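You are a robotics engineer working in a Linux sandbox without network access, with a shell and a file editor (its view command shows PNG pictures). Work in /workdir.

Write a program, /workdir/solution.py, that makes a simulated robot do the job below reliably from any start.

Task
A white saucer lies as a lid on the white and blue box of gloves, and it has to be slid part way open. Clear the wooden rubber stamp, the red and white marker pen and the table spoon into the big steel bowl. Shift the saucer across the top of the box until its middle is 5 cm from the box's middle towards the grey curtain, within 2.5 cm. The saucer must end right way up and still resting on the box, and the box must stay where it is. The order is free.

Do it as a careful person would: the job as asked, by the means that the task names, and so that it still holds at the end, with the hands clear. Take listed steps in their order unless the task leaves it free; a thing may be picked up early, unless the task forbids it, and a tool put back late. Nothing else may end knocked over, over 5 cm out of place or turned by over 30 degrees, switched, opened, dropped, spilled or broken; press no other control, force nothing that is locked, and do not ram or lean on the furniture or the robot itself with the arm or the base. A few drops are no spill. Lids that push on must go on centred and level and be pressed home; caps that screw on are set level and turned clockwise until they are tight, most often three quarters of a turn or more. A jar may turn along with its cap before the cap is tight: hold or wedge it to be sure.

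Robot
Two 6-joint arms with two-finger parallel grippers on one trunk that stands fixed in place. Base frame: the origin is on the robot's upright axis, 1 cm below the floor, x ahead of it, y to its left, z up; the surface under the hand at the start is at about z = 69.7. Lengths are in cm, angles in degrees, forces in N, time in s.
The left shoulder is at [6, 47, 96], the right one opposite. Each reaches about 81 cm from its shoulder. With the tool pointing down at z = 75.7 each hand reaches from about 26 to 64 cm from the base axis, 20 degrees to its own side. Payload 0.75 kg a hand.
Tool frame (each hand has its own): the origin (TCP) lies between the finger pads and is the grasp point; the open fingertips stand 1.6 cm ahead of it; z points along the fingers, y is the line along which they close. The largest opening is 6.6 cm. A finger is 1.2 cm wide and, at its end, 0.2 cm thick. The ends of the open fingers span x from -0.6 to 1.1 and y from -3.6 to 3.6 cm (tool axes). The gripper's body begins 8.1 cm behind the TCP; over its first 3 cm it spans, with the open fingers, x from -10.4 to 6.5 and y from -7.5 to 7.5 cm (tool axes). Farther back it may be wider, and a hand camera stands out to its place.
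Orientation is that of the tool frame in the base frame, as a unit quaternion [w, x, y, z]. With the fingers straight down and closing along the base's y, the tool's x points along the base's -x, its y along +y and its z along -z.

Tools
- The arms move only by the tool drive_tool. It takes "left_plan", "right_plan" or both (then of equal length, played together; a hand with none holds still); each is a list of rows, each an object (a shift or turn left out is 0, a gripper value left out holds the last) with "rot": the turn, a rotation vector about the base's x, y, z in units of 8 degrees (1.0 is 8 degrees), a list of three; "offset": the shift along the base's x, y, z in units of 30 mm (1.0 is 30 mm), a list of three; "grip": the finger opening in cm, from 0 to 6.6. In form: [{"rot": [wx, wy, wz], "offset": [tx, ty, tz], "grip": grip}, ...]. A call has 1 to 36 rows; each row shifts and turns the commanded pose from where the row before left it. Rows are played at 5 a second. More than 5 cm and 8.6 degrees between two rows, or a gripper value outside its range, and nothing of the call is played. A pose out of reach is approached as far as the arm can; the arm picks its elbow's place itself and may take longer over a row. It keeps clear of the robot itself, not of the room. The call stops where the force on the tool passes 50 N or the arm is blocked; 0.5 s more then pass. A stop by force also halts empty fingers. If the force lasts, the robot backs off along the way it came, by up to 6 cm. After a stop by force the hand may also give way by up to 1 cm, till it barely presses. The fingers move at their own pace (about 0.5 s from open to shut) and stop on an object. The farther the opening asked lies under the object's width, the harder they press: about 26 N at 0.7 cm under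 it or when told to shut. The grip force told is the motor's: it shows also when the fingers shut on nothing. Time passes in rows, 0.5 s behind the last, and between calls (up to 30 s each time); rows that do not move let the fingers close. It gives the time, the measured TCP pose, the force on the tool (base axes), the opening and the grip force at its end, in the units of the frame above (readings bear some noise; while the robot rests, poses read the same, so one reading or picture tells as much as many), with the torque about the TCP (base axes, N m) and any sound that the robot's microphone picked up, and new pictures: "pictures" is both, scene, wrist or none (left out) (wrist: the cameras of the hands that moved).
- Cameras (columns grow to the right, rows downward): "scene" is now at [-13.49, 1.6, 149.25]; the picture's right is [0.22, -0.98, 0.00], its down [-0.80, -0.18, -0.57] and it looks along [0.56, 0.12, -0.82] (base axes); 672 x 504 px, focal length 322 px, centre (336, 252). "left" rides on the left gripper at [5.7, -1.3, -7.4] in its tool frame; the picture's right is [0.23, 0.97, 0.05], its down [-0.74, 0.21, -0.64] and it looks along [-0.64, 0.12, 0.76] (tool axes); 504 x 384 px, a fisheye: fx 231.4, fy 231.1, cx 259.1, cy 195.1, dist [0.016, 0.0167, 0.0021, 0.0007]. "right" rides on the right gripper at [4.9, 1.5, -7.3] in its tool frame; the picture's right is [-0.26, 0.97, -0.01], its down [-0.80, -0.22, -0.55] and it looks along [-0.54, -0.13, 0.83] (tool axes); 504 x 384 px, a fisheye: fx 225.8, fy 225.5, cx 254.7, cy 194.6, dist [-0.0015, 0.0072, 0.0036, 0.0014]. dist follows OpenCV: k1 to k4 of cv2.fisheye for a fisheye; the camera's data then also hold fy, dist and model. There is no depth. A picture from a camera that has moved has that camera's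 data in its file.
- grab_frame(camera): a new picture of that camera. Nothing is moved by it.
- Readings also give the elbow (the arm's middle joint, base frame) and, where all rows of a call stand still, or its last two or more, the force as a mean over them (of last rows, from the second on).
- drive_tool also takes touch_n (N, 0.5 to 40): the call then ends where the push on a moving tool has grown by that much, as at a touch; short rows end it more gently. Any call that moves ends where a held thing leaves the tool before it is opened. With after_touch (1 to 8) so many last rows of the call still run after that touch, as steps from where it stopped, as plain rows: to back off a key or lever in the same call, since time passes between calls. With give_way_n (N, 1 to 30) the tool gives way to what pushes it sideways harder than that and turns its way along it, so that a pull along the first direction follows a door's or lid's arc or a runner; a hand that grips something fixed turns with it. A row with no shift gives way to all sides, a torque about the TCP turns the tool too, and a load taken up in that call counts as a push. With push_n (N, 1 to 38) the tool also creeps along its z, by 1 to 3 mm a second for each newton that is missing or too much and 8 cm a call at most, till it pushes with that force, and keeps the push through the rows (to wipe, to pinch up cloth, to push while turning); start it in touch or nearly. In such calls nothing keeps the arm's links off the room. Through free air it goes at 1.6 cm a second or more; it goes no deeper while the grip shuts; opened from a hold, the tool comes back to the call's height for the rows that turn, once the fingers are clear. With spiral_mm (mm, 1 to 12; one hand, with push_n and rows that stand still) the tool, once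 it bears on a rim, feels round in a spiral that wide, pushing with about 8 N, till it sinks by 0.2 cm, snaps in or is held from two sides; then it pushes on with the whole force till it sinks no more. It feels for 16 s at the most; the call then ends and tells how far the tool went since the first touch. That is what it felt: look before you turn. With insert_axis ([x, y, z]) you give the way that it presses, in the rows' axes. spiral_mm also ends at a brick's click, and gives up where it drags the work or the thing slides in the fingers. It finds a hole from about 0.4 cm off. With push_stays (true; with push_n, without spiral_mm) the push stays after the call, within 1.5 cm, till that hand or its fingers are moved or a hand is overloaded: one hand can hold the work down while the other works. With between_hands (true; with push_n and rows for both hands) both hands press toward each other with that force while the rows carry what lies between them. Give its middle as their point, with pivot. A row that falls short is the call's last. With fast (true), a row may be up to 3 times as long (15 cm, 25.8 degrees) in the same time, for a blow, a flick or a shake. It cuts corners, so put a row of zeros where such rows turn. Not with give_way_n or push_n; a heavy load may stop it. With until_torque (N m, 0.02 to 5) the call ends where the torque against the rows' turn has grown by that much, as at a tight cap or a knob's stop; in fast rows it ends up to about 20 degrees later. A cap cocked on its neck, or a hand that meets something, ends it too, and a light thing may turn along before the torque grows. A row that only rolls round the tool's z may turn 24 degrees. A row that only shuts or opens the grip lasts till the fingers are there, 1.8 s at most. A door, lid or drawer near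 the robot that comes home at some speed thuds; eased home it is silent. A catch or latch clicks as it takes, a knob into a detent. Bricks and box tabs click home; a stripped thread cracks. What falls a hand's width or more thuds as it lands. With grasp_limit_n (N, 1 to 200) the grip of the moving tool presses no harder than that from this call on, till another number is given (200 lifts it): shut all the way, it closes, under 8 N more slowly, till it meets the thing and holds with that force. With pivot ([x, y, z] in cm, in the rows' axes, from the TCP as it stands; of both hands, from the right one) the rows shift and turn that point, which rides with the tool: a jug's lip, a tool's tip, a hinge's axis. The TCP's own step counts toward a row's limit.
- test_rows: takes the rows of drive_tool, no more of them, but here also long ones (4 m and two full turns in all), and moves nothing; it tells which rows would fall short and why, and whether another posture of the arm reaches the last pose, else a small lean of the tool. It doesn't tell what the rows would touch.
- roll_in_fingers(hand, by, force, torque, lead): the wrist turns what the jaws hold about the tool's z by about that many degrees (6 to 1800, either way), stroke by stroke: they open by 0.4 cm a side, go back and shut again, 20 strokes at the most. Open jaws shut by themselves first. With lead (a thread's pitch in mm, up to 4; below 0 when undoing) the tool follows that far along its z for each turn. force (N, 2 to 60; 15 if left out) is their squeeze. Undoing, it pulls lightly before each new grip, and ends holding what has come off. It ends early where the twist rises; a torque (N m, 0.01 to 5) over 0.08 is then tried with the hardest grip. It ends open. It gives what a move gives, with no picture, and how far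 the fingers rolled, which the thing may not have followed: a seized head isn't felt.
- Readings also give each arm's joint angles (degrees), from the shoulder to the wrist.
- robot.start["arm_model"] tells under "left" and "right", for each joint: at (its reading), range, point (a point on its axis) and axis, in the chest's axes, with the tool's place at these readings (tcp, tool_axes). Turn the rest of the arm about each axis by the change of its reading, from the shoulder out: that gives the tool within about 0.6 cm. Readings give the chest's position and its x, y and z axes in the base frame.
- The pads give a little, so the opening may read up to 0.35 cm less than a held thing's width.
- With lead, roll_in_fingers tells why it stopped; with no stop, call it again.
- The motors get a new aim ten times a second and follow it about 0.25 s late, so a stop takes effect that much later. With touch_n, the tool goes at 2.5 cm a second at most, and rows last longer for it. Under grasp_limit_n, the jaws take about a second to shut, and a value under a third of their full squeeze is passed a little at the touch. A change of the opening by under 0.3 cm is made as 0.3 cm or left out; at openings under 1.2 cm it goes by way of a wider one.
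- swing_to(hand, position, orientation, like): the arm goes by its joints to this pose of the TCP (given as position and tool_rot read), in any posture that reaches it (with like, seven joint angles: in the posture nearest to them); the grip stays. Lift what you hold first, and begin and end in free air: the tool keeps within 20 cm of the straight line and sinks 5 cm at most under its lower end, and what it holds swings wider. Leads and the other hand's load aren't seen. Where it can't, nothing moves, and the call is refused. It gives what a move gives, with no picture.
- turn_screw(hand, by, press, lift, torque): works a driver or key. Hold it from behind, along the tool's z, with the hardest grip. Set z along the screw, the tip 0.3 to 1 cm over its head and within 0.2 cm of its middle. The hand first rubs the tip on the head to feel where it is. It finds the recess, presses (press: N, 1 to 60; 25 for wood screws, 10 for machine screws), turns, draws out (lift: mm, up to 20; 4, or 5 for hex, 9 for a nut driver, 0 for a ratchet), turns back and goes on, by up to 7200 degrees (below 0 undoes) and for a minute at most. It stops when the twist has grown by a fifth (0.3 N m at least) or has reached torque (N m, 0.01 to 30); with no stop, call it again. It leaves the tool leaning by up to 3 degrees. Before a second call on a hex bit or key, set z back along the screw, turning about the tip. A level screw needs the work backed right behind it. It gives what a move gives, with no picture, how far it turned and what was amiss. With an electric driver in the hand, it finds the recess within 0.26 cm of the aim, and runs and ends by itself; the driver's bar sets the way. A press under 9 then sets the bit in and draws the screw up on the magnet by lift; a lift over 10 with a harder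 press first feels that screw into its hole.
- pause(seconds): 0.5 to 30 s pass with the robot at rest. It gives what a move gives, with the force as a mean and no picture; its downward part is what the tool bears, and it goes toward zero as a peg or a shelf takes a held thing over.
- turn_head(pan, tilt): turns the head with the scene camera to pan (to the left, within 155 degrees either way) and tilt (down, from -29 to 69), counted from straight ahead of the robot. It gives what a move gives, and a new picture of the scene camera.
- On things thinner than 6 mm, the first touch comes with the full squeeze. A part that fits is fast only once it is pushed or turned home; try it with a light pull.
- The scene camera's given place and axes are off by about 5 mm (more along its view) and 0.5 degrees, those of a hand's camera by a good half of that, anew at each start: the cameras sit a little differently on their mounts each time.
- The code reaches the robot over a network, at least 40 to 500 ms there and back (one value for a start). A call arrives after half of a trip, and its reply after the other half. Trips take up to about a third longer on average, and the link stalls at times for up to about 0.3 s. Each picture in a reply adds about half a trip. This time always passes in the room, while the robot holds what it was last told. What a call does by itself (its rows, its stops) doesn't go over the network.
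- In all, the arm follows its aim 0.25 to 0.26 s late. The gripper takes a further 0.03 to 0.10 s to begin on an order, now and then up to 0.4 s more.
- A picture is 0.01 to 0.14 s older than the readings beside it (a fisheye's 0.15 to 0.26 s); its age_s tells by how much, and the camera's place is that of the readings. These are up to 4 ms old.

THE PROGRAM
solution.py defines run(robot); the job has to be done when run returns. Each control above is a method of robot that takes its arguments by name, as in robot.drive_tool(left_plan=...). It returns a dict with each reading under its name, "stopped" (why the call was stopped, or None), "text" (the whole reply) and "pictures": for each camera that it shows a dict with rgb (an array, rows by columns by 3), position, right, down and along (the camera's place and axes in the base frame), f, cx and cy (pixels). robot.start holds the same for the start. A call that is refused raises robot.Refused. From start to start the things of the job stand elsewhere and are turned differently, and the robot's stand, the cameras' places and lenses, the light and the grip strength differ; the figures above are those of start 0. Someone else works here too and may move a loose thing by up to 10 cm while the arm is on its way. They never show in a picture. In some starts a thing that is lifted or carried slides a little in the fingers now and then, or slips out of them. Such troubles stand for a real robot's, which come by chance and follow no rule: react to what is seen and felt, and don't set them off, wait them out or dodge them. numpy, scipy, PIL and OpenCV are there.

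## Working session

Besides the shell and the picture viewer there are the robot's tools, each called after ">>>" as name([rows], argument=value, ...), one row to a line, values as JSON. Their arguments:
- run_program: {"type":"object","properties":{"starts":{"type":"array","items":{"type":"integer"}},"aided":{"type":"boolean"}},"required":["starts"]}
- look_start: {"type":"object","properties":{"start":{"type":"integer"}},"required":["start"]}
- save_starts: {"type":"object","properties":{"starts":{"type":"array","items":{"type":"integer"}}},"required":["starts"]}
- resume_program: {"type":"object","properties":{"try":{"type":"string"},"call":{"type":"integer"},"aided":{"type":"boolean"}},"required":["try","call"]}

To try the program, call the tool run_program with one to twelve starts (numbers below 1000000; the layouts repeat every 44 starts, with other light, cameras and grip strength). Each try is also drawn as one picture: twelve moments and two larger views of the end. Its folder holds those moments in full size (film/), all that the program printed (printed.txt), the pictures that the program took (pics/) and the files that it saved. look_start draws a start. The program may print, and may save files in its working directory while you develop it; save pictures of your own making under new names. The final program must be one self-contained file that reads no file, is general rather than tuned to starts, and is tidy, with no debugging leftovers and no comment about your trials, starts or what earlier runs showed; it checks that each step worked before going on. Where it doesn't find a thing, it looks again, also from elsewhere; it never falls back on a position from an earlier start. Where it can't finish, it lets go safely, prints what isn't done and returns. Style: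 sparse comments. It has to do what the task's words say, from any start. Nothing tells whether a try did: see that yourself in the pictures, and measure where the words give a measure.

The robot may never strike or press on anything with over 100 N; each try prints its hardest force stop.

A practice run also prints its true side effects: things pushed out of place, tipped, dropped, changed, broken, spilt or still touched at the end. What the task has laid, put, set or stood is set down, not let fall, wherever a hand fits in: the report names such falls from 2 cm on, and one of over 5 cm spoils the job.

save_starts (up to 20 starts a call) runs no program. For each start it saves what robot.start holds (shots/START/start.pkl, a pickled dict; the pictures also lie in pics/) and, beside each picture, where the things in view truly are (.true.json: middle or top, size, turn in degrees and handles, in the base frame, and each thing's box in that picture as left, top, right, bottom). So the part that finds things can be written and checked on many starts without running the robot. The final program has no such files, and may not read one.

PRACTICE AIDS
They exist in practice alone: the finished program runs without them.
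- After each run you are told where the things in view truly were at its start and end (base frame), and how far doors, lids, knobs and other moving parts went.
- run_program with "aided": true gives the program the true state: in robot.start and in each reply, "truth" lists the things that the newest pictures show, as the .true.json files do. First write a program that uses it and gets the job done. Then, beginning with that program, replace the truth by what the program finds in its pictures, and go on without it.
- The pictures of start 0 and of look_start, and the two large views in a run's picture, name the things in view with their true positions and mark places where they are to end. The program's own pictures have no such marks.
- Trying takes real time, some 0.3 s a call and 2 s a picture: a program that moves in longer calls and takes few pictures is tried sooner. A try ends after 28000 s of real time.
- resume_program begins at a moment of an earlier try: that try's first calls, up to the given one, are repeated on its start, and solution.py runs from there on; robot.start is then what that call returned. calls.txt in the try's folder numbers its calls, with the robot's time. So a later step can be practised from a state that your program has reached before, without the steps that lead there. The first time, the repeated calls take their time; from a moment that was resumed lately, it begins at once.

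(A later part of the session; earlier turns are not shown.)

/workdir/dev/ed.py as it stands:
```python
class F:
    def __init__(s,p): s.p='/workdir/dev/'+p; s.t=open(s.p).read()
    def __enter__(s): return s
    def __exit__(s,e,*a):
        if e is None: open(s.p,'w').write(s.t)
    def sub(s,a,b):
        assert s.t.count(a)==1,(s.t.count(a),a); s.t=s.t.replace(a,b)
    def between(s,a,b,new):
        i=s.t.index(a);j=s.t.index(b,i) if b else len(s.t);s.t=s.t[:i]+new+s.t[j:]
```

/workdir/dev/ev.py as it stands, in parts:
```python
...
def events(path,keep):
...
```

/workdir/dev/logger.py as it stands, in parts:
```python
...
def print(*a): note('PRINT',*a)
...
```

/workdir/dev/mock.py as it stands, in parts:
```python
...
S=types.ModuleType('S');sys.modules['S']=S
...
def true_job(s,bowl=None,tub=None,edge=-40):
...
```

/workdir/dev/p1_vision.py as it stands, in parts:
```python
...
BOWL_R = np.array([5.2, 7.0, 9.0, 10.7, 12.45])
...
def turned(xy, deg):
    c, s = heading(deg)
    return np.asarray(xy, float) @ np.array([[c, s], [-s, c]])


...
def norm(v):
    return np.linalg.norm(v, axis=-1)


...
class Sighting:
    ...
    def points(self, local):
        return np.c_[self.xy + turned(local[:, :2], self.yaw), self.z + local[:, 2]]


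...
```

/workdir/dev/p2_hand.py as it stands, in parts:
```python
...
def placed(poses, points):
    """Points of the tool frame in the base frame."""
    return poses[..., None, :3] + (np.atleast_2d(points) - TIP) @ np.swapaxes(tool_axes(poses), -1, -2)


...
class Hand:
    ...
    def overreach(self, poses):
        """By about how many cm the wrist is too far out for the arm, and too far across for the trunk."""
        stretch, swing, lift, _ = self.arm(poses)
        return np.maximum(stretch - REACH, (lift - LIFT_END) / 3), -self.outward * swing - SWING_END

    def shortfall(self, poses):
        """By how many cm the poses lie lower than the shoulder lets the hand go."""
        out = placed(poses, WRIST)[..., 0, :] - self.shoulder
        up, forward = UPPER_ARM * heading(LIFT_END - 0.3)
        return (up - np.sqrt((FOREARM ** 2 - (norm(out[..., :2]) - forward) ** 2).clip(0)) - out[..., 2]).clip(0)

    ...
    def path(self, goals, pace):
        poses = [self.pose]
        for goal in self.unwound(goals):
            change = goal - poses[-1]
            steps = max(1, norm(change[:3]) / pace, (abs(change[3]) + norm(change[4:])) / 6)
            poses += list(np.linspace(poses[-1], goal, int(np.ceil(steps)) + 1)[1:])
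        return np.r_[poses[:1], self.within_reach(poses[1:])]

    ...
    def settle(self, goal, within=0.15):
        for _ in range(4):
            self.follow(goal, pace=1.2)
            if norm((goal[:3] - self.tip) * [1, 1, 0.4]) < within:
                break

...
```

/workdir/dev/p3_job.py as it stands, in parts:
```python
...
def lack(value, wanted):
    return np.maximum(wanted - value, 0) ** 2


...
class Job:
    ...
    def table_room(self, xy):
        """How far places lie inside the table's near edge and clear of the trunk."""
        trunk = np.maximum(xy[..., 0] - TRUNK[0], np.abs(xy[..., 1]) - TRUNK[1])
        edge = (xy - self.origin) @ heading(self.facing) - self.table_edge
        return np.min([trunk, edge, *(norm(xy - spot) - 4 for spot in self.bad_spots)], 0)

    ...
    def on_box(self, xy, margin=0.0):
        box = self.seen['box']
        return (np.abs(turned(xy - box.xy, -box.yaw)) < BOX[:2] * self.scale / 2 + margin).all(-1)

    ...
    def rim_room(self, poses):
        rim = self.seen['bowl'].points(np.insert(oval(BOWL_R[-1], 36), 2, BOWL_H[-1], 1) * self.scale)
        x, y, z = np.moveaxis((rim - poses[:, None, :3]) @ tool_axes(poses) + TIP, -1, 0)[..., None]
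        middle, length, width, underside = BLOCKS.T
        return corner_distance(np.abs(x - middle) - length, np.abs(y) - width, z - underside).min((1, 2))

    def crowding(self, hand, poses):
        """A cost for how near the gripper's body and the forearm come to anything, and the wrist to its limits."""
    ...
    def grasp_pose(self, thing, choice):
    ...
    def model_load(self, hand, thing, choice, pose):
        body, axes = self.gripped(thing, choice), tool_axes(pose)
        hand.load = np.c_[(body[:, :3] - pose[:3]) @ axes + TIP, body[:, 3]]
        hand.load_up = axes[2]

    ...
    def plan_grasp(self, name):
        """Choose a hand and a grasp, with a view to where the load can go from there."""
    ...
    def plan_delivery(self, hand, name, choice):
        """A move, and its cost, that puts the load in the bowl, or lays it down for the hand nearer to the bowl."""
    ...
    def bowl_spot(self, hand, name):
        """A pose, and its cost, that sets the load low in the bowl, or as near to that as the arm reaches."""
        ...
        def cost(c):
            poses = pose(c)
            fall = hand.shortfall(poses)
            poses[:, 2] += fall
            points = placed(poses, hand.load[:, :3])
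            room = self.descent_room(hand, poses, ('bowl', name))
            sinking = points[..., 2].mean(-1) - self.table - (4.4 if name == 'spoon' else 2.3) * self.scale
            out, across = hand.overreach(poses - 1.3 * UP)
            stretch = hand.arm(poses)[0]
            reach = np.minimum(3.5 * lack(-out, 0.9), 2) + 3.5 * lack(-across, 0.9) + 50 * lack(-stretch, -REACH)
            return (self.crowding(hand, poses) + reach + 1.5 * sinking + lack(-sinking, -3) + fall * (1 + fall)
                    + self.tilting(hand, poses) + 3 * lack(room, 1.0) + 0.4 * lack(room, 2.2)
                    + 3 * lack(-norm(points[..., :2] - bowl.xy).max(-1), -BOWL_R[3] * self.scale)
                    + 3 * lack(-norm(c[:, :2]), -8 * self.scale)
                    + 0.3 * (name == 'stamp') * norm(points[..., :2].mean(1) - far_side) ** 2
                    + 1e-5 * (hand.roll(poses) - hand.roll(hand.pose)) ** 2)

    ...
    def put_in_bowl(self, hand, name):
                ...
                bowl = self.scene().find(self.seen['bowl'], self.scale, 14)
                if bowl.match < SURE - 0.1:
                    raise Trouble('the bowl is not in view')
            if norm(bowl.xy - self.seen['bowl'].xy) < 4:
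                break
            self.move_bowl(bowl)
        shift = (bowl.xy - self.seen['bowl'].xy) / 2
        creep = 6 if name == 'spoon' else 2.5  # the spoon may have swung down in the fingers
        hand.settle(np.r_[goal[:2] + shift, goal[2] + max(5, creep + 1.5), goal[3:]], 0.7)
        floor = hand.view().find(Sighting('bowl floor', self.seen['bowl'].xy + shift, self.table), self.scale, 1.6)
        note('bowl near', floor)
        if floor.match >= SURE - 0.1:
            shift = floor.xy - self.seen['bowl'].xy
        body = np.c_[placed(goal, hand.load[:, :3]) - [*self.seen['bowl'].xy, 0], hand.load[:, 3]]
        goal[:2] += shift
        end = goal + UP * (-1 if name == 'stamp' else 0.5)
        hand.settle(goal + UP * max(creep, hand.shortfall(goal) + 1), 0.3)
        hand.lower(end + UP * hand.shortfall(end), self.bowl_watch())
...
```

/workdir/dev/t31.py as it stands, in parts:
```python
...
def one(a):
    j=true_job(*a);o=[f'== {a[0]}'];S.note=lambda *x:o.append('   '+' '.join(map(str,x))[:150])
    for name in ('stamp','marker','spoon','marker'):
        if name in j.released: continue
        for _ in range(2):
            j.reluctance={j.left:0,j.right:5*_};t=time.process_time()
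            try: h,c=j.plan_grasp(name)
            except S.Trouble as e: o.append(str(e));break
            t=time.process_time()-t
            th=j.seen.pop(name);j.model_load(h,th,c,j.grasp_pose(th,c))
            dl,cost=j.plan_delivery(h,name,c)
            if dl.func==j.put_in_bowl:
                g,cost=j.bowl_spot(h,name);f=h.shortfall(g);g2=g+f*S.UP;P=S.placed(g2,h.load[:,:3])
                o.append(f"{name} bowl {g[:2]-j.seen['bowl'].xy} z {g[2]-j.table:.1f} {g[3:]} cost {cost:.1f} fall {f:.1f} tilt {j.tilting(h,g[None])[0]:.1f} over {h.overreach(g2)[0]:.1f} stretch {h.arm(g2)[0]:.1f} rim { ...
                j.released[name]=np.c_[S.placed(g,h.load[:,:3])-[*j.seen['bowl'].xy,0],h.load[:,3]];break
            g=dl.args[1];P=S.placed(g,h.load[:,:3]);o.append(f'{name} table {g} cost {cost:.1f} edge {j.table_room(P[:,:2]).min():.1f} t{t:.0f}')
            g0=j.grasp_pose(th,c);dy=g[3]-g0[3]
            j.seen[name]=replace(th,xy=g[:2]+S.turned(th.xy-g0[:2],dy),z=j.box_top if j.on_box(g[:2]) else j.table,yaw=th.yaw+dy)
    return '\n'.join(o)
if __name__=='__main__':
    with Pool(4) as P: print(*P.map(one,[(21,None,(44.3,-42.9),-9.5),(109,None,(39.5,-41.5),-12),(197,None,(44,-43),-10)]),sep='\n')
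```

```bash
cd /workdir && cat dev/p2_hand.py; grep -n "BOWL_[RH] *=" dev/*.py | head
```

```text
# ---------------------------------------------------------------- the hands
# A pose is (x, y, z, yaw, lean_x, lean_y): the point between the fingertips, the heading
# of a rod that the fingers would hold, and the way (in degrees) that the wrist leans.

TIP = np.array([0.3, 0.0, 1.6])
WRIST = np.array([0.0, 0.0, -20.0])
UPPER_ARM, FOREARM = 30.58, 30.0
REACH, LIFT_END, SWING_END, PITCH_END = 59.1, 70.2, 70.0, 14.0
# Each joint trails its command by PLAY degrees either way, around a middle that lies SAG lower.
PLAY = np.array([0.12, 1.2, 0.45, 0.15, 0.3, 0.15])
SAG = np.array([0, 1.4, 0.35, 0, 0, 0])
LIFT = np.array([0, 1, 0, 0, 0, 0])
OPEN, EDGE_ON, SHUT = 6.6, 0.1, 0.05
DOWN = np.diag([-1.0, 1.0, -1.0])
UP = np.array([0, 0, 1.0, 0, 0, 0])
RESTS = np.array([[27, 42, 111, 0, 0, 0], [12, 82, 111, 80, 0, 0], [42, 21, 111, -35, 0, 0.0]])  # of the left hand


class Trouble(Exception):
    """A step did not work out."""


class NoWay(Trouble):
    """A step cannot work as things stand."""


def tool_axes(poses):
    poses = np.asarray(poses, float)
    zero = 0 * poses[..., 3]
    lean = Rotation.from_rotvec(np.stack([-poses[..., 5], poses[..., 4], zero], -1), degrees=True)
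    yaw = Rotation.from_rotvec(np.stack([zero, zero, poses[..., 3]], -1), degrees=True)
    return (lean * yaw).as_matrix() @ DOWN


def placed(poses, points):
    """Points of the tool frame in the base frame."""
    return poses[..., None, :3] + (np.atleast_2d(points) - TIP) @ np.swapaxes(tool_axes(poses), -1, -2)


def backed(poses, distance):
    return np.concatenate([poses[..., :3] - distance * tool_axes(poses)[..., 2], poses[..., 3:]], -1)


def finger(opening, side):
    """Points on the edges of one wedge-shaped finger, in the tool frame."""
    points = [(x, y, 1.6 - up) for up in (0, 0.8, 1.6, 2.6, 4.0, 5.8)
              for x in (0.9 + 0.28 * up, 0.3, -0.3 - 0.26 * up) for y in (0.08 * up, 0.2 + 0.39 * up)]
    points += [(x, y, z) for x, z in ((3.2, -4.6), (3.2, -6), (-2.2, -6.5)) for y in (0.5, 2.5)]
    return (points + np.multiply.outer(opening, [[0, 0.5, 0]])) * [1, side, 1]


def skin(centres, radii):
    return (centres[:, None] + np.multiply.outer(radii, np.r_[np.eye(3), -np.eye(3)])).reshape(-1, 3)


def euler(order, angles):
    return Rotation.from_euler(order, angles, degrees=True)


class Hand:
    def __init__(self, job, side):
        self.job, self.side = job, side
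        start = job.reply
        self.shoulder = np.array(start['chest position']) + start['arm_model'][side]['point'][1]
        self.outward = np.sign(self.shoulder[1])
        self.rest = None
        self.lead = np.zeros(6)
        self.held_width = None
        self.load = None  # the held thing as balls (x, y, z, radius) in the tool frame
        self.load_up = None  # the vertical in the tool frame as it was taken
        self.mount_errors = []

    def reading(self, name):
        return self.job.reply[f'{self.side}_{name}']

    @property
    def opening(self):
        return self.reading('opening')

    @property
    def push(self):
        return self.reading('contact_force')[2]

    @property
    def axes(self):
        return Rotation.from_quat(np.roll(self.reading('tool_rot'), -1)).as_matrix()

    @property
    def tip(self):
        return self.reading('position') + self.axes @ TIP

    @property
    def pose(self):
        up = -self.axes[:, 2]
        lean = np.degrees(np.arccos(min(up[2], 1))) * up[:2] / (norm(up[:2]) + 1e-9)
        level = DOWN @ tool_axes(np.r_[0, 0, 0, 0, lean]).T @ self.axes
        return self.unwound(np.r_[self.tip, bearing(-level[:, 0]), lean])

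    @property
    def at_rest(self):
        return norm(self.pose - self.rest) < 8

    @property
    def load_is_tall(self):
        return np.ptp(self.load[:, :3] @ self.load_up) > 4 and np.ptp(self.load[:, :3], axis=0).max() < 9

    def roll(self, poses):
        return wrap(poses[..., 3] - bearing((poses[..., :2] - self.shoulder[:2]).T))

    def unwound(self, poses):
        """The same poses with the yaw in the range that the wrist can turn through."""
        poses = np.array(poses, float)
        poses[..., 3] = bearing((poses[..., :2] - self.shoulder[:2]).T) + self.roll(poses)
        return poses

    def arm(self, poses):
        """The wrist's distance from the shoulder, and the arm's swing, lift and bend."""
        out = placed(poses, WRIST)[..., 0, :] - self.shoulder
        bend = np.arccos(np.clip((norm(out) ** 2 - UPPER_ARM ** 2 - FOREARM ** 2) / (2 * UPPER_ARM * FOREARM), -1, 1))
        lift = np.arccos(out[..., 2] / norm(out)) - np.arctan2(np.sin(bend), UPPER_ARM / FOREARM + np.cos(bend))
        return norm(out), bearing(out.T), np.degrees(lift), np.degrees(bend)

    def overreach(self, poses):
        """By about how many cm the wrist is too far out for the arm, and too far across for the trunk."""
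        stretch, swing, lift, _ = self.arm(poses)
        return np.maximum(stretch - REACH, (lift - LIFT_END) / 3), -self.outward * swing - SWING_END

    def shortfall(self, poses):
        """By how many cm the poses lie lower than the shoulder lets the hand go."""
        out = placed(poses, WRIST)[..., 0, :] - self.shoulder
        up, forward = UPPER_ARM * heading(LIFT_END - 0.3)
        return (up - np.sqrt((FOREARM ** 2 - (norm(out[..., :2]) - forward) ** 2).clip(0)) - out[..., 2]).clip(0)

    def within_reach(self, poses, margin=0):
        """The same poses, leaning as far as the arm's limits demand, short of straightening the wrist."""
        poses = np.array(poses, float)
        home = self.shoulder[:2] - poses[..., :2]
        home /= norm(home)[..., None]
        for _ in range(12):
            _, _, lift, bend = self.arm(poses)
            spare = np.maximum(180 - lift - bend - (poses[..., 4:] * home).sum(-1) - PITCH_END, -6) / 3
            out, across = np.clip(np.add(self.overreach(poses), margin), 0, 2)[..., None]
            poses[..., 4:] += 2 * (home * np.minimum(out, spare[..., None]) + [1, 0] * across)
        return poses

    def joints(self, poses):
        _, swing, lift, bend = self.arm(poses)
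        wrist = euler('ZY', np.stack([swing, lift + bend], -1)).inv() * Rotation.from_matrix(tool_axes(poses))
        return np.concatenate([np.stack([swing, lift, bend], -1), wrist.as_euler('ZYZ', degrees=True)], -1)

    def links(self, joints):
        """The elbow, the wrist and the tool's turn for rows of joint angles."""
        forearm = euler('ZY', np.c_[joints[:, 0], joints[:, 1] + joints[:, 2]])
        elbow = self.shoulder + euler('ZY', joints[:, :2]).apply([0, 0, UPPER_ARM])
        return elbow, elbow + forearm.apply([0, 0, FOREARM]), forearm * euler('ZYZ', joints[:, 3:])

    def path(self, goals, pace):
        poses = [self.pose]
        for goal in self.unwound(goals):
            change = goal - poses[-1]
            steps = max(1, norm(change[:3]) / pace, (abs(change[3]) + norm(change[4:])) / 6)
            poses += list(np.linspace(poses[-1], goal, int(np.ceil(steps)) + 1)[1:])
        return np.r_[poses[:1], self.within_reach(poses[1:])]

    def rows(self, aims):
        while True:
            _, wrist, turn = self.links(np.minimum(aims - SAG, np.where(LIFT, LIFT_END, np.inf)))
            shifts = np.diff(wrist - turn.apply(WRIST), axis=0)
            turns = (turn[1:] * turn[:-1].inv()).as_rotvec(degrees=True)
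            wide = np.flatnonzero((norm(shifts) > 4.5) | (norm(turns) > 8))
            if not len(wide):
                return [{'offset': (s / 3).tolist(), 'rot': (t / 8).tolist()} for s, t in zip(shifts, turns)]
            aims = np.insert(aims, wide + 1, (aims[wide] + aims[wide + 1]) / 2, 0)

    def aims(self, goals, pace):
        """Joint commands for a path, which take up each joint's play as it reverses."""
        joints = self.joints(self.path(goals, pace))
        aims = [joints[0] + self.lead]
        for here, there in zip(joints, joints[1:]):
            last, self.lead = self.lead, np.clip(self.lead + 8 / pace * (there - here), -PLAY, PLAY)
            if np.abs(self.lead - last).max() > 1.5:
                aims.append(here + self.lead)
            aims.append(there + self.lead)
        return np.array(aims)

    def drive(self, rows):
        for first in range(0, len(rows), 36):
            self.job.reply = self.job.robot.drive_tool(**{f'{self.side}_plan': rows[first:first + 36]})
            stopped = self.job.reply['stopped']
            if stopped:
                self.lead = np.zeros(6)
            self.check_hold(stopped)
            if stopped:
                raise Trouble('the arm was stopped')

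    def follow(self, *goals, pace=2.5):
        aims = self.aims(goals, pace)
        self.drive(self.rows(aims))
        note('moved', self.pose - self.unwound(goals[-1]))
        if norm(self.tip - goals[-1][:3]) > 4 or (self.tip[2] - goals[-1][2] > 0.8 and self.push > 18):
            self.lead = np.zeros(6)
            self.drive(self.rows(np.r_[aims[-1:], self.joints(self.pose[None])]))
            raise Trouble('something is in the way')

    def make_way(self, pan):
        """Go to rest out of the head camera's line of sight."""
        ahead, outward, inward = RESTS * [1, self.outward, 1, self.outward, 1, 1]
        self.rest = inward if self.outward * pan > 55 else outward if self.outward * pan > 25 else ahead
        if not self.at_rest:
            self.follow(self.pose + UP * max(0, ahead[2] - self.pose[2]), ahead, self.rest)

    def nudge(self, shift, pace=2.5):
        self.follow(self.pose + np.r_[shift, 0, 0, 0], pace=pace)

    def settle(self, goal, within=0.15):
        for _ in range(4):
            self.follow(goal, pace=1.2)
            if norm((goal[:3] - self.tip) * [1, 1, 0.4]) < within:
                break

    def lower(self, end, yields=lambda: False):
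        """Step down towards the end, easing off if something yields or comes to bear the hand; tell if it bore."""
        aims, pushes, stalls = self.aims([end], 0.35), [max(self.push, 5)], 0
        for step in range(1, len(aims)):
            height = self.tip[2]
            self.drive(self.rows(aims[step - 1:step + 1]))
            stalls = stalls + 1 if height - self.tip[2] < 0.12 else 0
            note('step', height - self.tip[2], self.push)
            if stalls == 3 or stalls * (self.push - np.median(pushes)) > 6:
                break
            if yields():
                self.nudge(0.5 * UP[:3], pace=0.35)
                return False
            pushes.append(self.push)
        if stalls:
            slack = self.lead * LIFT
            self.lead = self.lead - slack
            self.drive(self.rows(np.array([aims[step], aims[step - stalls] - slack])))
            note('eased', self.tip[2] - height, self.push)
        return stalls > 0

    def unweight(self):
        """Take up the shoulder's play until the hand just begins to rise."""
        height, slack = self.tip[2], PLAY * LIFT / 5
        while self.tip[2] < height + 0.04 and (self.lead + PLAY) @ LIFT > 0.1:
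            aim = self.joints(self.pose[None])[0] + self.lead
            self.lead = self.lead - slack
            self.drive(self.rows(np.array([aim, aim - slack])))
            note('unweight', self.tip[2] - height, self.push)

    def grip(self, opening):
        self.drive([{'grip': float(np.clip(opening, 0, OPEN))}, {}])

    def check_hold(self, stopped=None):
        if not self.held_width or self.opening > 0.45 * self.held_width:
            return
        if stopped or self.held_width > 1:
            self.held_width = None
            raise Trouble('it is not in the fingers')
        if self.held_width > EDGE_ON:
            # A flat handle rolls onto its edge, either way, and the fingertips may then meet below it.
            self.held_width = EDGE_ON
            rolled = [euler('X', angle).apply(self.load[:, :3] - TIP / 2) + TIP / 2 for angle in (-90, 90)]
            self.load = np.c_[np.concatenate(rolled), np.tile(self.load[:, 3], 2)]

    def view(self):
        picture = self.job.robot.grab_frame(camera=self.side)['pictures'][self.side]
        if self.opening > OPEN - 0.2 and len(self.mount_errors) < 5:
            self.check_mount(picture)
        error = np.median(self.mount_errors, axis=0) if self.mount_errors else np.zeros(3)
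        view = View(picture, -self.axes @ error)
        for side in (-1, 1):
            view.hide(self.reading('position') + finger(self.opening - 0.2, side) @ self.axes.T)
        if self.held_width:
            view.hide(self.reading('position') + skin(self.load[:, :3], self.load[:, 3] + 0.3) @ self.axes.T)
        view.shown = cv2.erode(view.shown, np.ones((7, 7)))
        return view

    def check_mount(self, picture):
        """Measure how far the fingertips appear from where the camera's data put them."""
        into = DOWN @ self.axes.T
        local = dict(picture, position=into @ (picture['position'] - self.tip),
                     **{axis: into @ picture[axis] for axis in ('right', 'down', 'along')})
        tips = best_of(View(local).scan('fingertips', np.zeros(2), 0.7, 0.03, [(z, 1, 0) for z in span(0.8, 0.08)]))
        if tips.score > 0.7:
            self.mount_errors.append(DOWN @ np.r_[tips.xy, tips.z])
dev/before_tidy.py:12:BOWL_R = np.array([5.2, 7.0, 9.0, 10.7, 12.45])
dev/before_tidy.py:13:BOWL_H = np.array([0.4, 1.7, 4.0, 7.0, 11.8])
dev/p1_vision.py:13:BOWL_R = np.array([5.2, 7.0, 9.0, 10.7, 12.45])
dev/p1_vision.py:14:BOWL_H = np.array([0.4, 1.7, 4.0, 7.0, 11.8])
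dev/p1_vision_023.py:12:BOWL_R = np.array([5.2, 7.0, 9.0, 10.7, 12.45])
dev/p1_vision_023.py:13:BOWL_H = np.array([0.4, 1.7, 4.0, 7.0, 11.8])
dev/p1_vision_027.py:12:BOWL_R = np.array([5.2, 7.0, 9.0, 10.7, 12.45])
dev/p1_vision_027.py:13:BOWL_H = np.array([0.4, 1.7, 4.0, 7.0, 11.8])
dev/p1_vision_033.py:12:BOWL_R = np.array([5.2, 7.0, 9.0, 10.7, 12.45])
dev/p1_vision_033.py:13:BOWL_H = np.array([0.4, 1.7, 4.0, 7.0, 11.8])
```

```bash
cd /workdir && grep -n -E "bowl|plan |rim" runs/044_start476/printed.txt | cut -c1-220 | head -70; grep -n "survey" runs/044_start476/printed.txt | cut -c1-400
```

```text
(no output)
```

```bash
cd /workdir && ls shots | tr '\n' ' '; cat dev/ev.py; cat dev/build.sh; nproc
```

```text
0 1 10 109 11 110 12 128 129 13 14 15 153 154 16 17 18 19 197 198 2 20 21 22 23 24 25 26 27 28 29 3 30 31 32 33 34 35 36 37 38 39 4 40 41 42 43 5 6 65 66 7 8 84 85 9 # compact event log: moves of things that are not in a hand, and key notes
import pickle,sys,glob,re,numpy as np
from tl import NM
def events(path,keep):
    L=pickle.load(open(path+'/log.pkl','rb'));n=0;last={};out=[];rd=L[0][2]
    for name,k,r in L:
        if name=='note':
            if r[0] in keep: out.append(f"{n} "+re.sub(r'\[ ','[',re.sub(' +',' ',' '.join(r)))[:keep[r[0]]])
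            continue
        if name!='start': n+=1
        if 'left_position' in r: rd=r
        for t in r.get('truth',[]):
            if t['name'] in NM and 'centre' in t:
                nm=NM[t['name']];v=np.r_[t['centre'],t['tilt']/10*(nm!='marker')]
                held=nm in('stamp','marker','spoon') and any(rd[s+'_finger_force']>5 and rd[s+'_opening']>.1 and np.linalg.norm(v[:3]-rd[s+'_position'])<6.5 for s in('left','right'))
                if nm in last and np.abs(v-last[nm]).max()>(0.25 if nm=="box" else 0.6):
                    if not held and not (nm=='saucer' and any('way' in o for o in out) and t['tilt']<2): out.append(f"{n} *{nm} {np.round(v[:3]-last[nm][:3],1).tolist()} t{t['tilt']}".replace(', ',','))
                    last[nm]=v
                if held or nm not in last: last[nm]=v
                if name=='start' and nm=='box': out.append(f"TRUE {t['size'][0]/20.5:.2f} {t['foot_top_z'][0]}")
    print('==',path.split('/')[-1],' | '.join(out))
K={'PRINT':80,'STOP':100,'SOUND':90,'way':30,'plan':13}
for a in sys.argv[1:]:
    for p in sorted(glob.glob('/workdir/runs/'+a),key=lambda p:int(p.split('start')[-1])): events(p,K)
cd /workdir/dev; cat p1_vision.py p2_hand.py p3_job.py logger.py > ../solution.py; python3 -m py_compile ../solution.py
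2
```

```bash
cd /workdir/dev && cat > t40.py <<'E'
import sys
from ev import events
import glob
E
python3 - <<'E'
import sys; sys.argv=['x']
sys.path.insert(0,'/workdir/dev')
from ev import events
events('/workdir/runs/044_start476',{'survey':400,'bowl plan':160,'plan':80,'bowl far':80,'bowl near':80,'PRINT':80,'edge':50,'grasps':300})
E
```

```text
== 044_start476 TRUE 0.97 67.5 | 6 survey 0.98 67.11 <bowl 37.4,15.6 z67.1 y0 s1.02 m0.93> <box 35.8,-11.1 z67.1 y-1 s0.82 m0.82> <saucer 35.9,-11.2 z73.3 y0 s0.94 m0.94> <tub 51.6,-31.5 z67.1 y7 s0.91 m0.91> | 6 edge 0.00 -40.00 | 20 survey 0.98 67.32 <bowl 37.3,15.5 z67.3 y0 s1.02 m0.93> <box 35.6,-11.0 z67.3 y-1 s0.82 m0.82> <saucer 35.8,-11.2 z73.5 y0 s0.94 m0.94> <tub 51.4,-31.5 z67.3 y7 s0.91 m0.91> | 24 grasps l [[5.1, 0.3]] | 24 grasps r [[0.0, 8.9]] | 24 plan stamp l [0. -57.5 -30.9 -0. 0. ] 5.07 | 34 bowl plan [2.61 -0.48] [40.23 15.01 72. 354.72 -30.3 2.85] 0.25 0.00 | 36 bowl far <bowl 37.4,15.5 z67.3 y0 s0.64 m0.70> | 38 bowl near <bowl floor 36.4,15.1 z67.3 y0 s0.57 m0.58> | 62 grasps l [[19.6, 5.8]] | 62 grasps r [[3.3, 21.2], [33.5, 14.2], [6.5, 22.8], [4.0, 21.2]] | 62 plan marker r [3.4 70.9 -3.1 -4.7 0. ] 16.12 | 83 bowl plan [-0.89 -4.6 ] [36.73 10.95 74.36 340.72 -15.88 -22.31] 21.66 0.00 | 85 bowl far <bowl 37.8,15.9 z67.3 y0 s0.63 m0.69> | 87 bowl near <bowl floor 37.2,16.4 z67.3 y0 s0.47 m0.50> | 98 *marker [3.0,3.0,-6.0] t149 | 99 *bowl [0.1,-0.7,0.0] t0 | 103 grasps l [[3.2, 2.4]] | 103 grasps r [[2.5, 11.0]] | 103 plan spoon l [-2.8 -7.5 -15.9 4.2 0. ] 3.22 | 125 bowl plan [0.83 -3.53] [38.53 11.22 72.37 91.45 -2.27 -0.44] 2.46 0.00 | 127 bowl far <bowl 37.6,15.5 z67.3 y0 s0.69 m0.85> | 129 bowl near <bowl floor 37.5,15.1 z67.3 y0 s0.53 m0.66> | 152 *marker [0.2,-0.8,-0.1] t150 | 165 *spoon [0.1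,-1.9,-1.8] t30 | 189 *saucer [0.8,-0.2,0.0] t0 | 190 *saucer [0.7,-0.3,0.0] t0 | 191 *saucer [0.9,-0.2,0.0] t0 | 192 *saucer [0.9,0.1,0.0] t0 | 193 *saucer [1.0,0.0,0.0] t0 | 194 *saucer [0.7,0.1,0.0] t0 | 199 PRINT Done.
```

```bash
cd /workdir/dev && cat > t41.py <<'E'
from mock import *
from multiprocessing import Pool
from dataclasses import replace
def one(a):
    j=true_job(*a);o=[f'== {a[0]}'];S.note=lambda *x:o.append('   '+' '.join(map(str,x))[:150]) if x[0] in('plan',) else None
    for name in ('stamp','marker','spoon','marker'):
        if name in j.released: continue
        for _ in range(2):
            j.reluctance={j.left:0,j.right:0}
            j.reluctance[j.left if j.placer is j.right else j.right]=5*_
            try: h,c=j.plan_grasp(name)
            except S.Trouble as e: o.append(str(e));break
            th=j.seen.pop(name);j.model_load(h,th,c,j.grasp_pose(th,c))
            dl,cost=j.plan_delivery(h,name,c)
            if dl.func==j.put_in_bowl:
                g,cost=j.bowl_spot(h,name);f=h.shortfall(g);g2=g+f*S.UP;P=S.placed(g2,h.load[:,:3])
                gap=S.BOWL_R[-1]*j.scale-(S.norm(P[:,:2]-j.seen['bowl'].xy)+h.load[:,3]).max()
                o.append(f"{name} {h.side[0]} bowl {g[:2]-j.seen['bowl'].xy} z {g[2]-j.table:.1f} {g[3:]} cost {cost:.1f} fall {f:.1f} GAP {gap:.1f} over {np.array(h.overreach(g2))} rim {j.rim_room(g2[None])[0]:.1f} crowd {j.crowding(h,g2[None])[0]:.1f} mid {P[:,2].mean()-j.table:.1f}")
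                j.released[name]=np.c_[S.placed(g,h.load[:,:3])-[*j.seen['bowl'].xy,0],h.load[:,3]];break
            g=dl.args[1];P=S.placed(g,h.load[:,:3]);o.append(f'{name} {dl.func.__name__} {g} cost {cost:.1f} edge {j.table_room(P[:,:2]).min():.1f}')
            g0=j.grasp_pose(th,c);dy=g[3]-g0[3]
            j.seen[name]=replace(th,xy=g[:2]+S.turned(th.xy-g0[:2],dy),z=j.box_top if j.on_box(g[:2]) else j.table,yaw=th.yaw+dy)
    return '\n'.join(o)
if __name__=='__main__':
    print(one((36,None,(51.4,-31.5),-40)))
E
time python3 t41.py; python3 - <<'E'
import pickle,glob,re,numpy as np
# collect surveyed tub / bowl / edge per layout from dev logs
D={}
for p in sorted(glob.glob('/workdir/runs/0[34]*_start*/log.pkl')):
    s=int(p.split('start')[1].split('/')[0])
    try: L=pickle.load(open(p,'rb'))
    except Exception: continue
    sv=[r for n,k,r in L if n=='note' and r[0]=='survey']
    if sv: D.setdefault(s%44,[]).append(p.split('/')[-2])
print(len(D),{k:v[-1] for k,v in sorted(D.items())})
E
```

```text
== 36
   plan stamp l [  0.  -64.2 -28.3  -0.4   0. ] 4.243269623554305
stamp l bowl [ 2.7 -0.1] z 4.7 [359.  -28.3   0.1] cost 0.1 fall 0.0 GAP 7.6 over [-8.1 -9.5] rim 3.4 crowd 0.1 mid 2.2
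   plan marker r [ 4.3 58.3 -1.6 -1.2  0. ] 10.489732239926813
marker r bowl [ 1.7 -5.7] z 6.4 [347.8 -17.1 -11.2] cost 12.4 fall 0.0 GAP 2.7 over [-0.1 -2.3] rim 1.6 crowd 1.9 mid 6.2
   plan spoon l [ -2.8  45.  -14.5   5.8   0. ] 4.084441939873478
spoon l bowl [-4.3  0.6] z 5.3 [23.4 -0.3  0.4] cost 2.6 fall 0.0 GAP 2.2 over [ -9.4 -14.3] rim 2.5 crowd 0.6 mid 4.8
29 {0: '041_start308', 1: '039_start221', 2: '041_start310', 3: '040_start267', 4: '039_start224', 5: '040_start269', 6: '039_start226', 7: '039_start227', 8: '040_start272', 9: '039_start229', 10: '042_start318', 11: '041_start275', 12: '042_start320', 13: '041_start321', 14: '039_start234', 15: '039_start235', 16: '039_start236', 17: '039_start237', 18: '042_start326', 19: '042_start327', 20: '042_start328', 21: '041_start329', 22: '041_start330', 23: '042_start331', 24: '042_start332', 26: '041_start290', 36: '044_start476', 40: '040_start304', 41: '042_start349'}
real	1m47.881s
user	1m43.796s
sys	0m2.932s
```

```bash
cd /workdir/dev && python3 - <<'E'
from ed import F
with F('p3_job.py') as f:
    f.sub("""            sinking = points[..., 2].mean(-1)""","""            rim_gap = BOWL_R[-1] * self.scale - (norm(points[..., :2] - bowl.xy) + hand.load[:, 3]).max(-1)
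            sinking = points[..., 2].mean(-1)""")
    f.sub("""                    + 3 * lack(-norm(points[..., :2] - bowl.xy).max(-1), -BOWL_R[3] * self.scale)
                    + 3 * lack(-norm(c[:, :2]), -8 * self.scale)
""","""                    + 4 * lack(rim_gap, 2) + 3 * lack(-norm(c[:, :2]), -8 * self.scale)
""")
    f.sub("""        hand.settle(np.r_[goal[:2] + shift, goal[2] + max(5, creep + 1.5), goal[3:]], 0.7)
""","""        depth = rim - placed(goal, hand.load[:, :3])[:, 2].min()
        for height in (max(depth, creep) + 2.5, max(5, creep + 1.5)):
            hand.settle(np.r_[goal[:2] + shift, goal[2] + height, goal[3:]], 0.7)
""")
E
sh build.sh; sed -n 792,826p p3_job.py
```

```text
    def put_in_bowl(self, hand, name):
        rim = self.table + BOWL_H[-1] * self.scale
        for _ in range(3):
            goal, _ = self.bowl_spot(hand, name)
            note('bowl plan', goal[:2] - self.seen['bowl'].xy, goal, _, hand.shortfall(goal))
            self.travel(hand, backed(np.r_[self.seen['bowl'].xy - 3 * heading(goal[3]), rim, goal[3:]], 11))
            bowl = hand.view().find(self.seen['bowl'], self.scale, 14)
            note('bowl far', bowl)
            if bowl.match < SURE - 0.1:
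                bowl = self.scene().find(self.seen['bowl'], self.scale, 14)
                if bowl.match < SURE - 0.1:
                    raise Trouble('the bowl is not in view')
            if norm(bowl.xy - self.seen['bowl'].xy) < 4:
                break
            self.move_bowl(bowl)
        shift = (bowl.xy - self.seen['bowl'].xy) / 2
        creep = 6 if name == 'spoon' else 2.5  # the spoon may have swung down in the fingers
        depth = rim - placed(goal, hand.load[:, :3])[:, 2].min()
        for height in (max(depth, creep) + 2.5, max(5, creep + 1.5)):
            hand.settle(np.r_[goal[:2] + shift, goal[2] + height, goal[3:]], 0.7)
        floor = hand.view().find(Sighting('bowl floor', self.seen['bowl'].xy + shift, self.table), self.scale, 1.6)
        note('bowl near', floor)
        if floor.match >= SURE - 0.1:
            shift = floor.xy - self.seen['bowl'].xy
        body = np.c_[placed(goal, hand.load[:, :3]) - [*self.seen['bowl'].xy, 0], hand.load[:, 3]]
        goal[:2] += shift
        end = goal + UP * (-1 if name == 'stamp' else 0.5)
        hand.settle(goal + UP * max(creep, hand.shortfall(goal) + 1), 0.3)
        hand.lower(end + UP * hand.shortfall(end), self.bowl_watch())
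        self.released[name] = body
        self.astray.discard(name)
        self.doubted = name if hand.opening < SHUT else None
        self.let_go(hand)

    def move_bowl(self, bowl):
```

>>> run_program(starts=[476,329,349,330], aided=true)

```text
start 476: the program ran to its end; ended at 457 s after 205 calls; force stops 0; side effects: none; picture: runs/048_start476/film.png
truly, at the start (base frame, cm): rubber stamp middle [35.3, -11.5, 77.8], turned 0.0 degrees; mixing bowl top [36.7, 15.8, 67.8], turned -74.0 degrees; marker pen middle [43.1, -10.7, 74.4], turned 90.0 degrees; spoon middle [27.4, -10.8, 74.3], turned -84.0 degrees; saucer middle [35.2, -10.8, 74.4], turned 0.0 degrees; box of nitrile gloves middle [35.2, -10.8, 70.5], turned 0.0 degrees; steel mixing bowl middle [36.7, 15.8, 73.2], turned -74.0 degrees; mixed cracker bag middle [43.7, -26.0, 84.9], turned -110.0 degrees; mixed cracker bag middle [47.8, -26.2, 85.4], turned -170.0 degrees; mixed cracker bag middle [47.6, -31.5, 85.0], turned -95.0 degrees; mixed cracker bag middle [42.1, -32.3, 82.8], turned -76.0 degrees; mixed cracker bag middle [47.6, -34.6, 85.8], turned 154.0 degrees; mixed cracker bag middle [50.2, -22.0, 82.9], turned -167.0 degrees; mixed cracker bag middle [43.1, -26.8, 79.6], turned -123.0 degrees; mixed cracker bag middle [54.3, -28.9, 87.6], turned 5.0 degrees; mixed cracker bag middle [48.3, -31.0, 83.1], turned 152.0 degrees
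truly, at the end (base frame, cm): rubber stamp middle [39.3, 14.0, 71.4], turned 52.0 degrees; mixing bowl top [37.1, 14.2, 67.8], turned -79.0 degrees; marker pen middle [36.8, 14.1, 69.6], turned -123.0 degrees; spoon middle [35.3, 14.9, 72.1], turned -44.0 degrees; saucer middle [40.4, -11.4, 74.4], turned -2.0 degrees; box of nitrile gloves middle [35.3, -11.0, 70.5], turned 2.0 degrees; mixed cracker bag middle [47.6, -34.6, 85.8], turned 154.0 degrees; mixed cracker bag middle [42.1, -32.3, 82.8], turned -76.0 degrees; mixed cracker bag middle [47.6, -31.5, 85.0], turned -95.0 degrees; mixed cracker bag middle [43.7, -26.0, 84.9], turned -110.0 degrees; mixed cracker bag middle [46.4, -38.0, 81.6], turned -40.0 degrees; mixed cracker bag middle [47.8, -26.2, 85.4], turned -170.0 degrees; mixed cracker bag middle [52.4, -39.0, 84.1], turned 61.0 degrees; mixed cracker bag middle [48.3, -31.0, 83.1], turned 152.0 degrees; mixed cracker bag middle [52.2, -33.4, 84.7], turned 4.0 degrees; mixed cracker bag middle [54.3, -28.9, 87.6], turned 5.0 degrees
truly, parts that move: sealer arm turns from -22 (shut) to 0 (open) degrees: -22 at the start, -22 to -22 on the way, -22 at the end; sealer timer dial turns from -120 (shut) to 120 (open) degrees: -85.7 at the start, -85.7 to -85.7 on the way, -85.7 at the end

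start 329: the program ran to its end; ended at 480 s after 262 calls; force stops 0; side effects: none; picture: runs/048_start329/film.png
truly, at the start (base frame, cm): rubber stamp middle [40.7, -11.5, 77.0], turned -45.0 degrees; mixing bowl top [64.5, 9.5, 67.1], turned -163.0 degrees; marker pen middle [46.8, -16.6, 73.6], turned 45.0 degrees; spoon middle [35.4, -5.3, 73.5], turned -137.0 degrees; saucer middle [41.3, -11.0, 73.6], turned -45.0 degrees; box of nitrile gloves middle [41.3, -11.0, 69.8], turned -45.0 degrees; mixed cracker bag middle [42.0, -34.7, 84.1], turned -155.0 degrees; mixed cracker bag middle [44.8, -37.5, 84.6], turned 144.0 degrees; mixed cracker bag middle [40.7, -41.1, 84.0], turned -137.0 degrees; mixed cracker bag middle [38.7, -43.3, 85.0], turned 109.0 degrees; mixed cracker bag middle [36.5, -37.8, 82.0], turned -122.0 degrees; mixed cracker bag middle [47.4, -44.1, 86.8], turned -41.0 degrees; mixed cracker bag middle [40.7, -37.3, 79.6], turned -124.0 degrees; mixed cracker bag middle [41.1, -34.6, 78.8], turned -168.0 degrees; mixed cracker bag middle [49.4, -36.4, 82.1], turned 147.0 degrees; mixed cracker bag middle [42.6, -45.7, 83.9], turned -42.0 degrees
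truly, at the end (base frame, cm): rubber stamp middle [64.2, 9.0, 70.7], turned -6.0 degrees; mixing bowl top [62.2, 10.0, 67.1], turned -167.0 degrees; marker pen middle [61.2, 11.4, 69.0], turned 60.0 degrees; spoon middle [63.0, 11.9, 71.2], turned -105.0 degrees; saucer middle [44.8, -14.4, 73.6], turned -46.0 degrees; box of nitrile gloves middle [41.3, -11.0, 69.8], turned -45.0 degrees; mixed cracker bag middle [38.7, -43.3, 85.0], turned 109.0 degrees; mixed cracker bag middle [40.7, -41.1, 84.0], turned -137.0 degrees; mixed cracker bag middle [38.9, -49.7, 83.3], turned 14.0 degrees; mixed cracker bag middle [47.4, -44.1, 86.8], turned -41.0 degrees; mixed cracker bag middle [42.6, -45.7, 83.9], turned -42.0 degrees; mixed cracker bag middle [36.5, -37.8, 82.0], turned -122.0 degrees; mixed cracker bag middle [42.0, -34.7, 84.1], turned -155.0 degrees; mixed cracker bag middle [35.4, -44.7, 80.8], turned -85.0 degrees; mixed cracker bag middle [41.6, -41.3, 82.2], turned 107.0 degrees; mixed cracker bag middle [45.2, -47.9, 85.0], turned 105.0 degrees
truly, parts that move: sealer timer dial turns from -120 (shut) to 120 (open) degrees: -85.7 at the start, -85.7 to -85.7 on the way, -85.7 at the end

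start 349: the program ran to its end; ended at 391 s after 212 calls; force stops 0; side effects: none; picture: runs/048_start349/film.png
truly, at the start (base frame, cm): rubber stamp middle [32.1, 97.2, 88.2], turned 87.0 degrees; marker pen middle [32.0, 106.3, 84.4], turned 177.0 degrees; spoon middle [30.0, 87.8, 84.2], turned -9.0 degrees; saucer middle [31.6, 97.2, 84.4], turned 87.0 degrees; box of nitrile gloves middle [31.6, 97.2, 79.8], turned 87.0 degrees
truly, at the end (base frame, cm): rubber stamp middle [4.2, 96.6, 80.9], turned 126.0 degrees; spoon middle [2.4, 94.4, 81.5], turned 17.0 degrees; saucer middle [31.5, 102.1, 84.4], turned 85.0 degrees; box of nitrile gloves middle [31.5, 97.2, 79.8], turned 87.0 degrees
truly, parts that move: sealer arm turns from -22 (shut) to 0 (open) degrees: -22 at the start, -22 to -22 on the way, -22 at the end; sealer timer dial turns from -120 (shut) to 120 (open) degrees: -85.7 at the start, -85.7 to -85.7 on the way, -85.7 at the end

start 330: the program ran to its end; ended at 454 s after 212 calls; force stops 0; side effects: none; picture: runs/048_start330/film.png
truly, at the start (base frame, cm): rubber stamp middle [51.3, -78.6, 88.6], turned -51.0 degrees; marker pen middle [57.4, -85.2, 84.8], turned 39.0 degrees; spoon middle [46.8, -70.5, 84.7], turned 45.0 degrees; saucer middle [51.8, -78.3, 84.8], turned -51.0 degrees; box of nitrile gloves middle [51.8, -78.3, 80.4], turned -51.0 degrees
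truly, at the end (base frame, cm): rubber stamp middle [76.5, -63.0, 81.5], turned -93.0 degrees; marker pen middle [73.6, -63.6, 79.3], turned 98.0 degrees; spoon middle [75.3, -61.1, 82.0], turned -144.0 degrees; saucer middle [54.6, -82.4, 84.8], turned -53.0 degrees; box of nitrile gloves middle [51.8, -78.3, 80.4], turned -51.0 degrees; mixed cracker bag middle [43.7, -97.1, 96.8], turned -160.0 degrees; mixed cracker bag middle [39.0, -106.6, 97.8], turned 103.0 degrees; mixed cracker bag middle [41.6, -104.4, 96.9], turned -145.0 degrees; mixed cracker bag middle [42.7, -97.0, 90.8], turned -174.0 degrees; mixed cracker bag middle [46.5, -100.7, 97.3], turned 137.0 degrees; mixed cracker bag middle [39.8, -99.0, 82.1], turned -148.0 degrees
truly, parts that move: sealer timer dial turns from -120 (shut) to 120 (open) degrees: -85.7 at the start, -85.7 to -85.7 on the way, -85.7 at the end; sealer arm turns from -22 (shut) to 0 (open) degrees: -22 at the start, -22 to -22 on the way, -22 at the end
```

```bash
cd /workdir/dev && python3 - <<'E'
import sys; sys.argv=['x']
from ev import events
for s in (476,329,349,330):
  events(f'/workdir/runs/048_start{s}',{'bowl plan':160,'plan':60,'PRINT':80,'STOP':100,'SOUND':90,'way':30})
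E
```

```text
== 048_start476 TRUE 0.97 67.5 | 24 plan stamp l [0. -57.7 -31.1 -0.2 0. ] 5.21 | 36 bowl plan [2.54 -0.34] [40.12 15.14 72.1 348.61 -30.44 5.07] 0.21 0.00 | 67 plan marker r [3.4 -70.9 -3.4 -4.8 0. ] 16.28 | 85 bowl plan [0.06 -4.81] [37.64 10.67 74.19 349.25 -13.63 -23.73] 22.53 0.45 | 103 *marker [2.4,3.7,-6.2] t175 | 103 *bowl [0.3,-1.1,0.0] t0 | 104 *stamp [0.7,-1.2,-0.2] t0 | 108 plan spoon l [-2.8 65.1 -15.7 3.8 0. ] 2.88 | 132 bowl plan [-3.4 1.55] [34.72 15.5 72.31 309.76 2.53 3.76] 2.43 0.00 | 172 *spoon [-0.2,0.9,-0.5] t21 | 177 way [4.93 0.08] | 205 way [-0.34 0.41] | 205 way [-0.34 0.41] | 205 way [-0.34 0.41] | 205 PRINT Done.
== 048_start329 TRUE 0.97 66.7 | 24 plan stamp l [0. -158.5 32.9 -22.2 0. ] 10.34 | 42 bowl plan [-4.24 -1.6 ] [60.71 7.67 74.11 195.86 -35.07 10.51] 25.79 1.14 | 68 *stamp [1.9,0.8,-2.3] t3 | 68 *bowl [-0.8,-0.2,0.1] t3 | 69 *stamp [-1.4,0.5,-0.1] t0 | 69 *bowl [-1.5,0.6,-0.1] t0 | 73 plan marker l [4.3 -148.7 -2.9 -7.6 0. ] inf | 73 PRINT marker: no hand has room to take it | 73 plan spoon l [-2.8 82.3 -7.5 -12. 0. ] 3.65 | 97 bowl plan [-2.26 4.4 ] [60.36 14. 75.14 234.49 -23.82 6.33] 7.44 0.00 | 137 *stamp [3.7,-0.8,0.0] t0 | 137 *spoon [4.8,-1.3,-4.0] t28 | 142 PRINT saucer: loose things on the box are in its way | 142 plan marker r [4.3 -48.9 -2.5 -2.8 0. ] 7.46 | 186 plan marker l [4.3 -44.5 7.3 14.9 0. ] 6.78 | 206 bowl plan [-1.71 6.97] [60.98 16.5 74.08 49.69 -23.73 -2.65] 15.46 0.02 | 228 *marker [2.6,-2.1,-4.2] t92 | 233 way [3.28 -3.58] | 262 way [-0.18 -0.05] | 262 way [-0.18 -0.05] | 262 PRINT Done.
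== 048_start349 TRUE 1.13 76.3 | 27 plan stamp l [0. 109.2 -0. -0. 0. ] 0.00 | 39 bowl plan [0.02 1.35] [4.56 97.57 81.9 237.27 0.39 -0.28] -0.08 0.00 | 71 plan marker l [3.5 -179.2 -14.7 -17.3 0. ] 8.63 | 91 bowl plan [0.75 -4.35] [5.29 91.73 80.15 143.58 15.37 8.21] 3.08 0.00 | 111 *marker [0.5,0.6,-1.5] t14 | 118 plan spoon l [-2.6 -72.8 2.4 -0.7 0. ] 0.13 | 138 bowl plan [-4.17 -1.52] [0.36 94.56 81.83 11.34 15.14 -3.25] 2.04 0.00 | 178 *spoon [-1.1,-0.1,-0.7] t24 | 184 way [0. 5.05] | 203 *saucer [-0.1,1.3,0.0] t2 | 212 way [0. -0.29] | 212 way [0. -0.29] | 212 way [0. -0.29] | 212 PRINT Done.
== 048_start330 TRUE 1.11 76.9 | 35 plan stamp r [0. -116.4 22. 0. 0. ] 2.47 | 45 bowl plan [-4.6 2.32] [70.45 -60.58 84.46 192.46 -22.62 -5.38] 19.13 0.00 | 63 *bowl [-1.2,0.5,0.0] t0 | 66 *stamp [7.4,-1.1,-4.0] t0 | 71 plan marker r [-4.3 12.7 3.8 15.9 0. ] 9.54 | 90 bowl plan [-4.76 -7.81] [69.01 -70.18 85.49 115.91 -20.77 12.69] 17.52 0.00 | 108 *stamp [-0.7,-0.7,0.0] t0 | 108 *bowl [-0.7,-0.6,0.0] t0 | 111 *marker [6.3,2.0,-6.8] t15 | 117 plan spoon r [-0.3 48.1 14. 4.5 0. ] 2.18 | 139 bowl plan [-1.56 5.67] [71.69 -57.36 85.35 199.09 -22.81 1.01] 10.64 0.00 | 176 *marker [-0.6,0.2,0.0] t16 | 176 *bowl [-0.6,0.2,0.0] t0 | 179 *spoon [3.8,-3.2,-5.4] t29 | 184 way [2.94 -4.04] | 212 way [0. 0.29] | 212 way [0. 0.29] | 212 way [0. 0.29] | 212 PRINT Done.
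```

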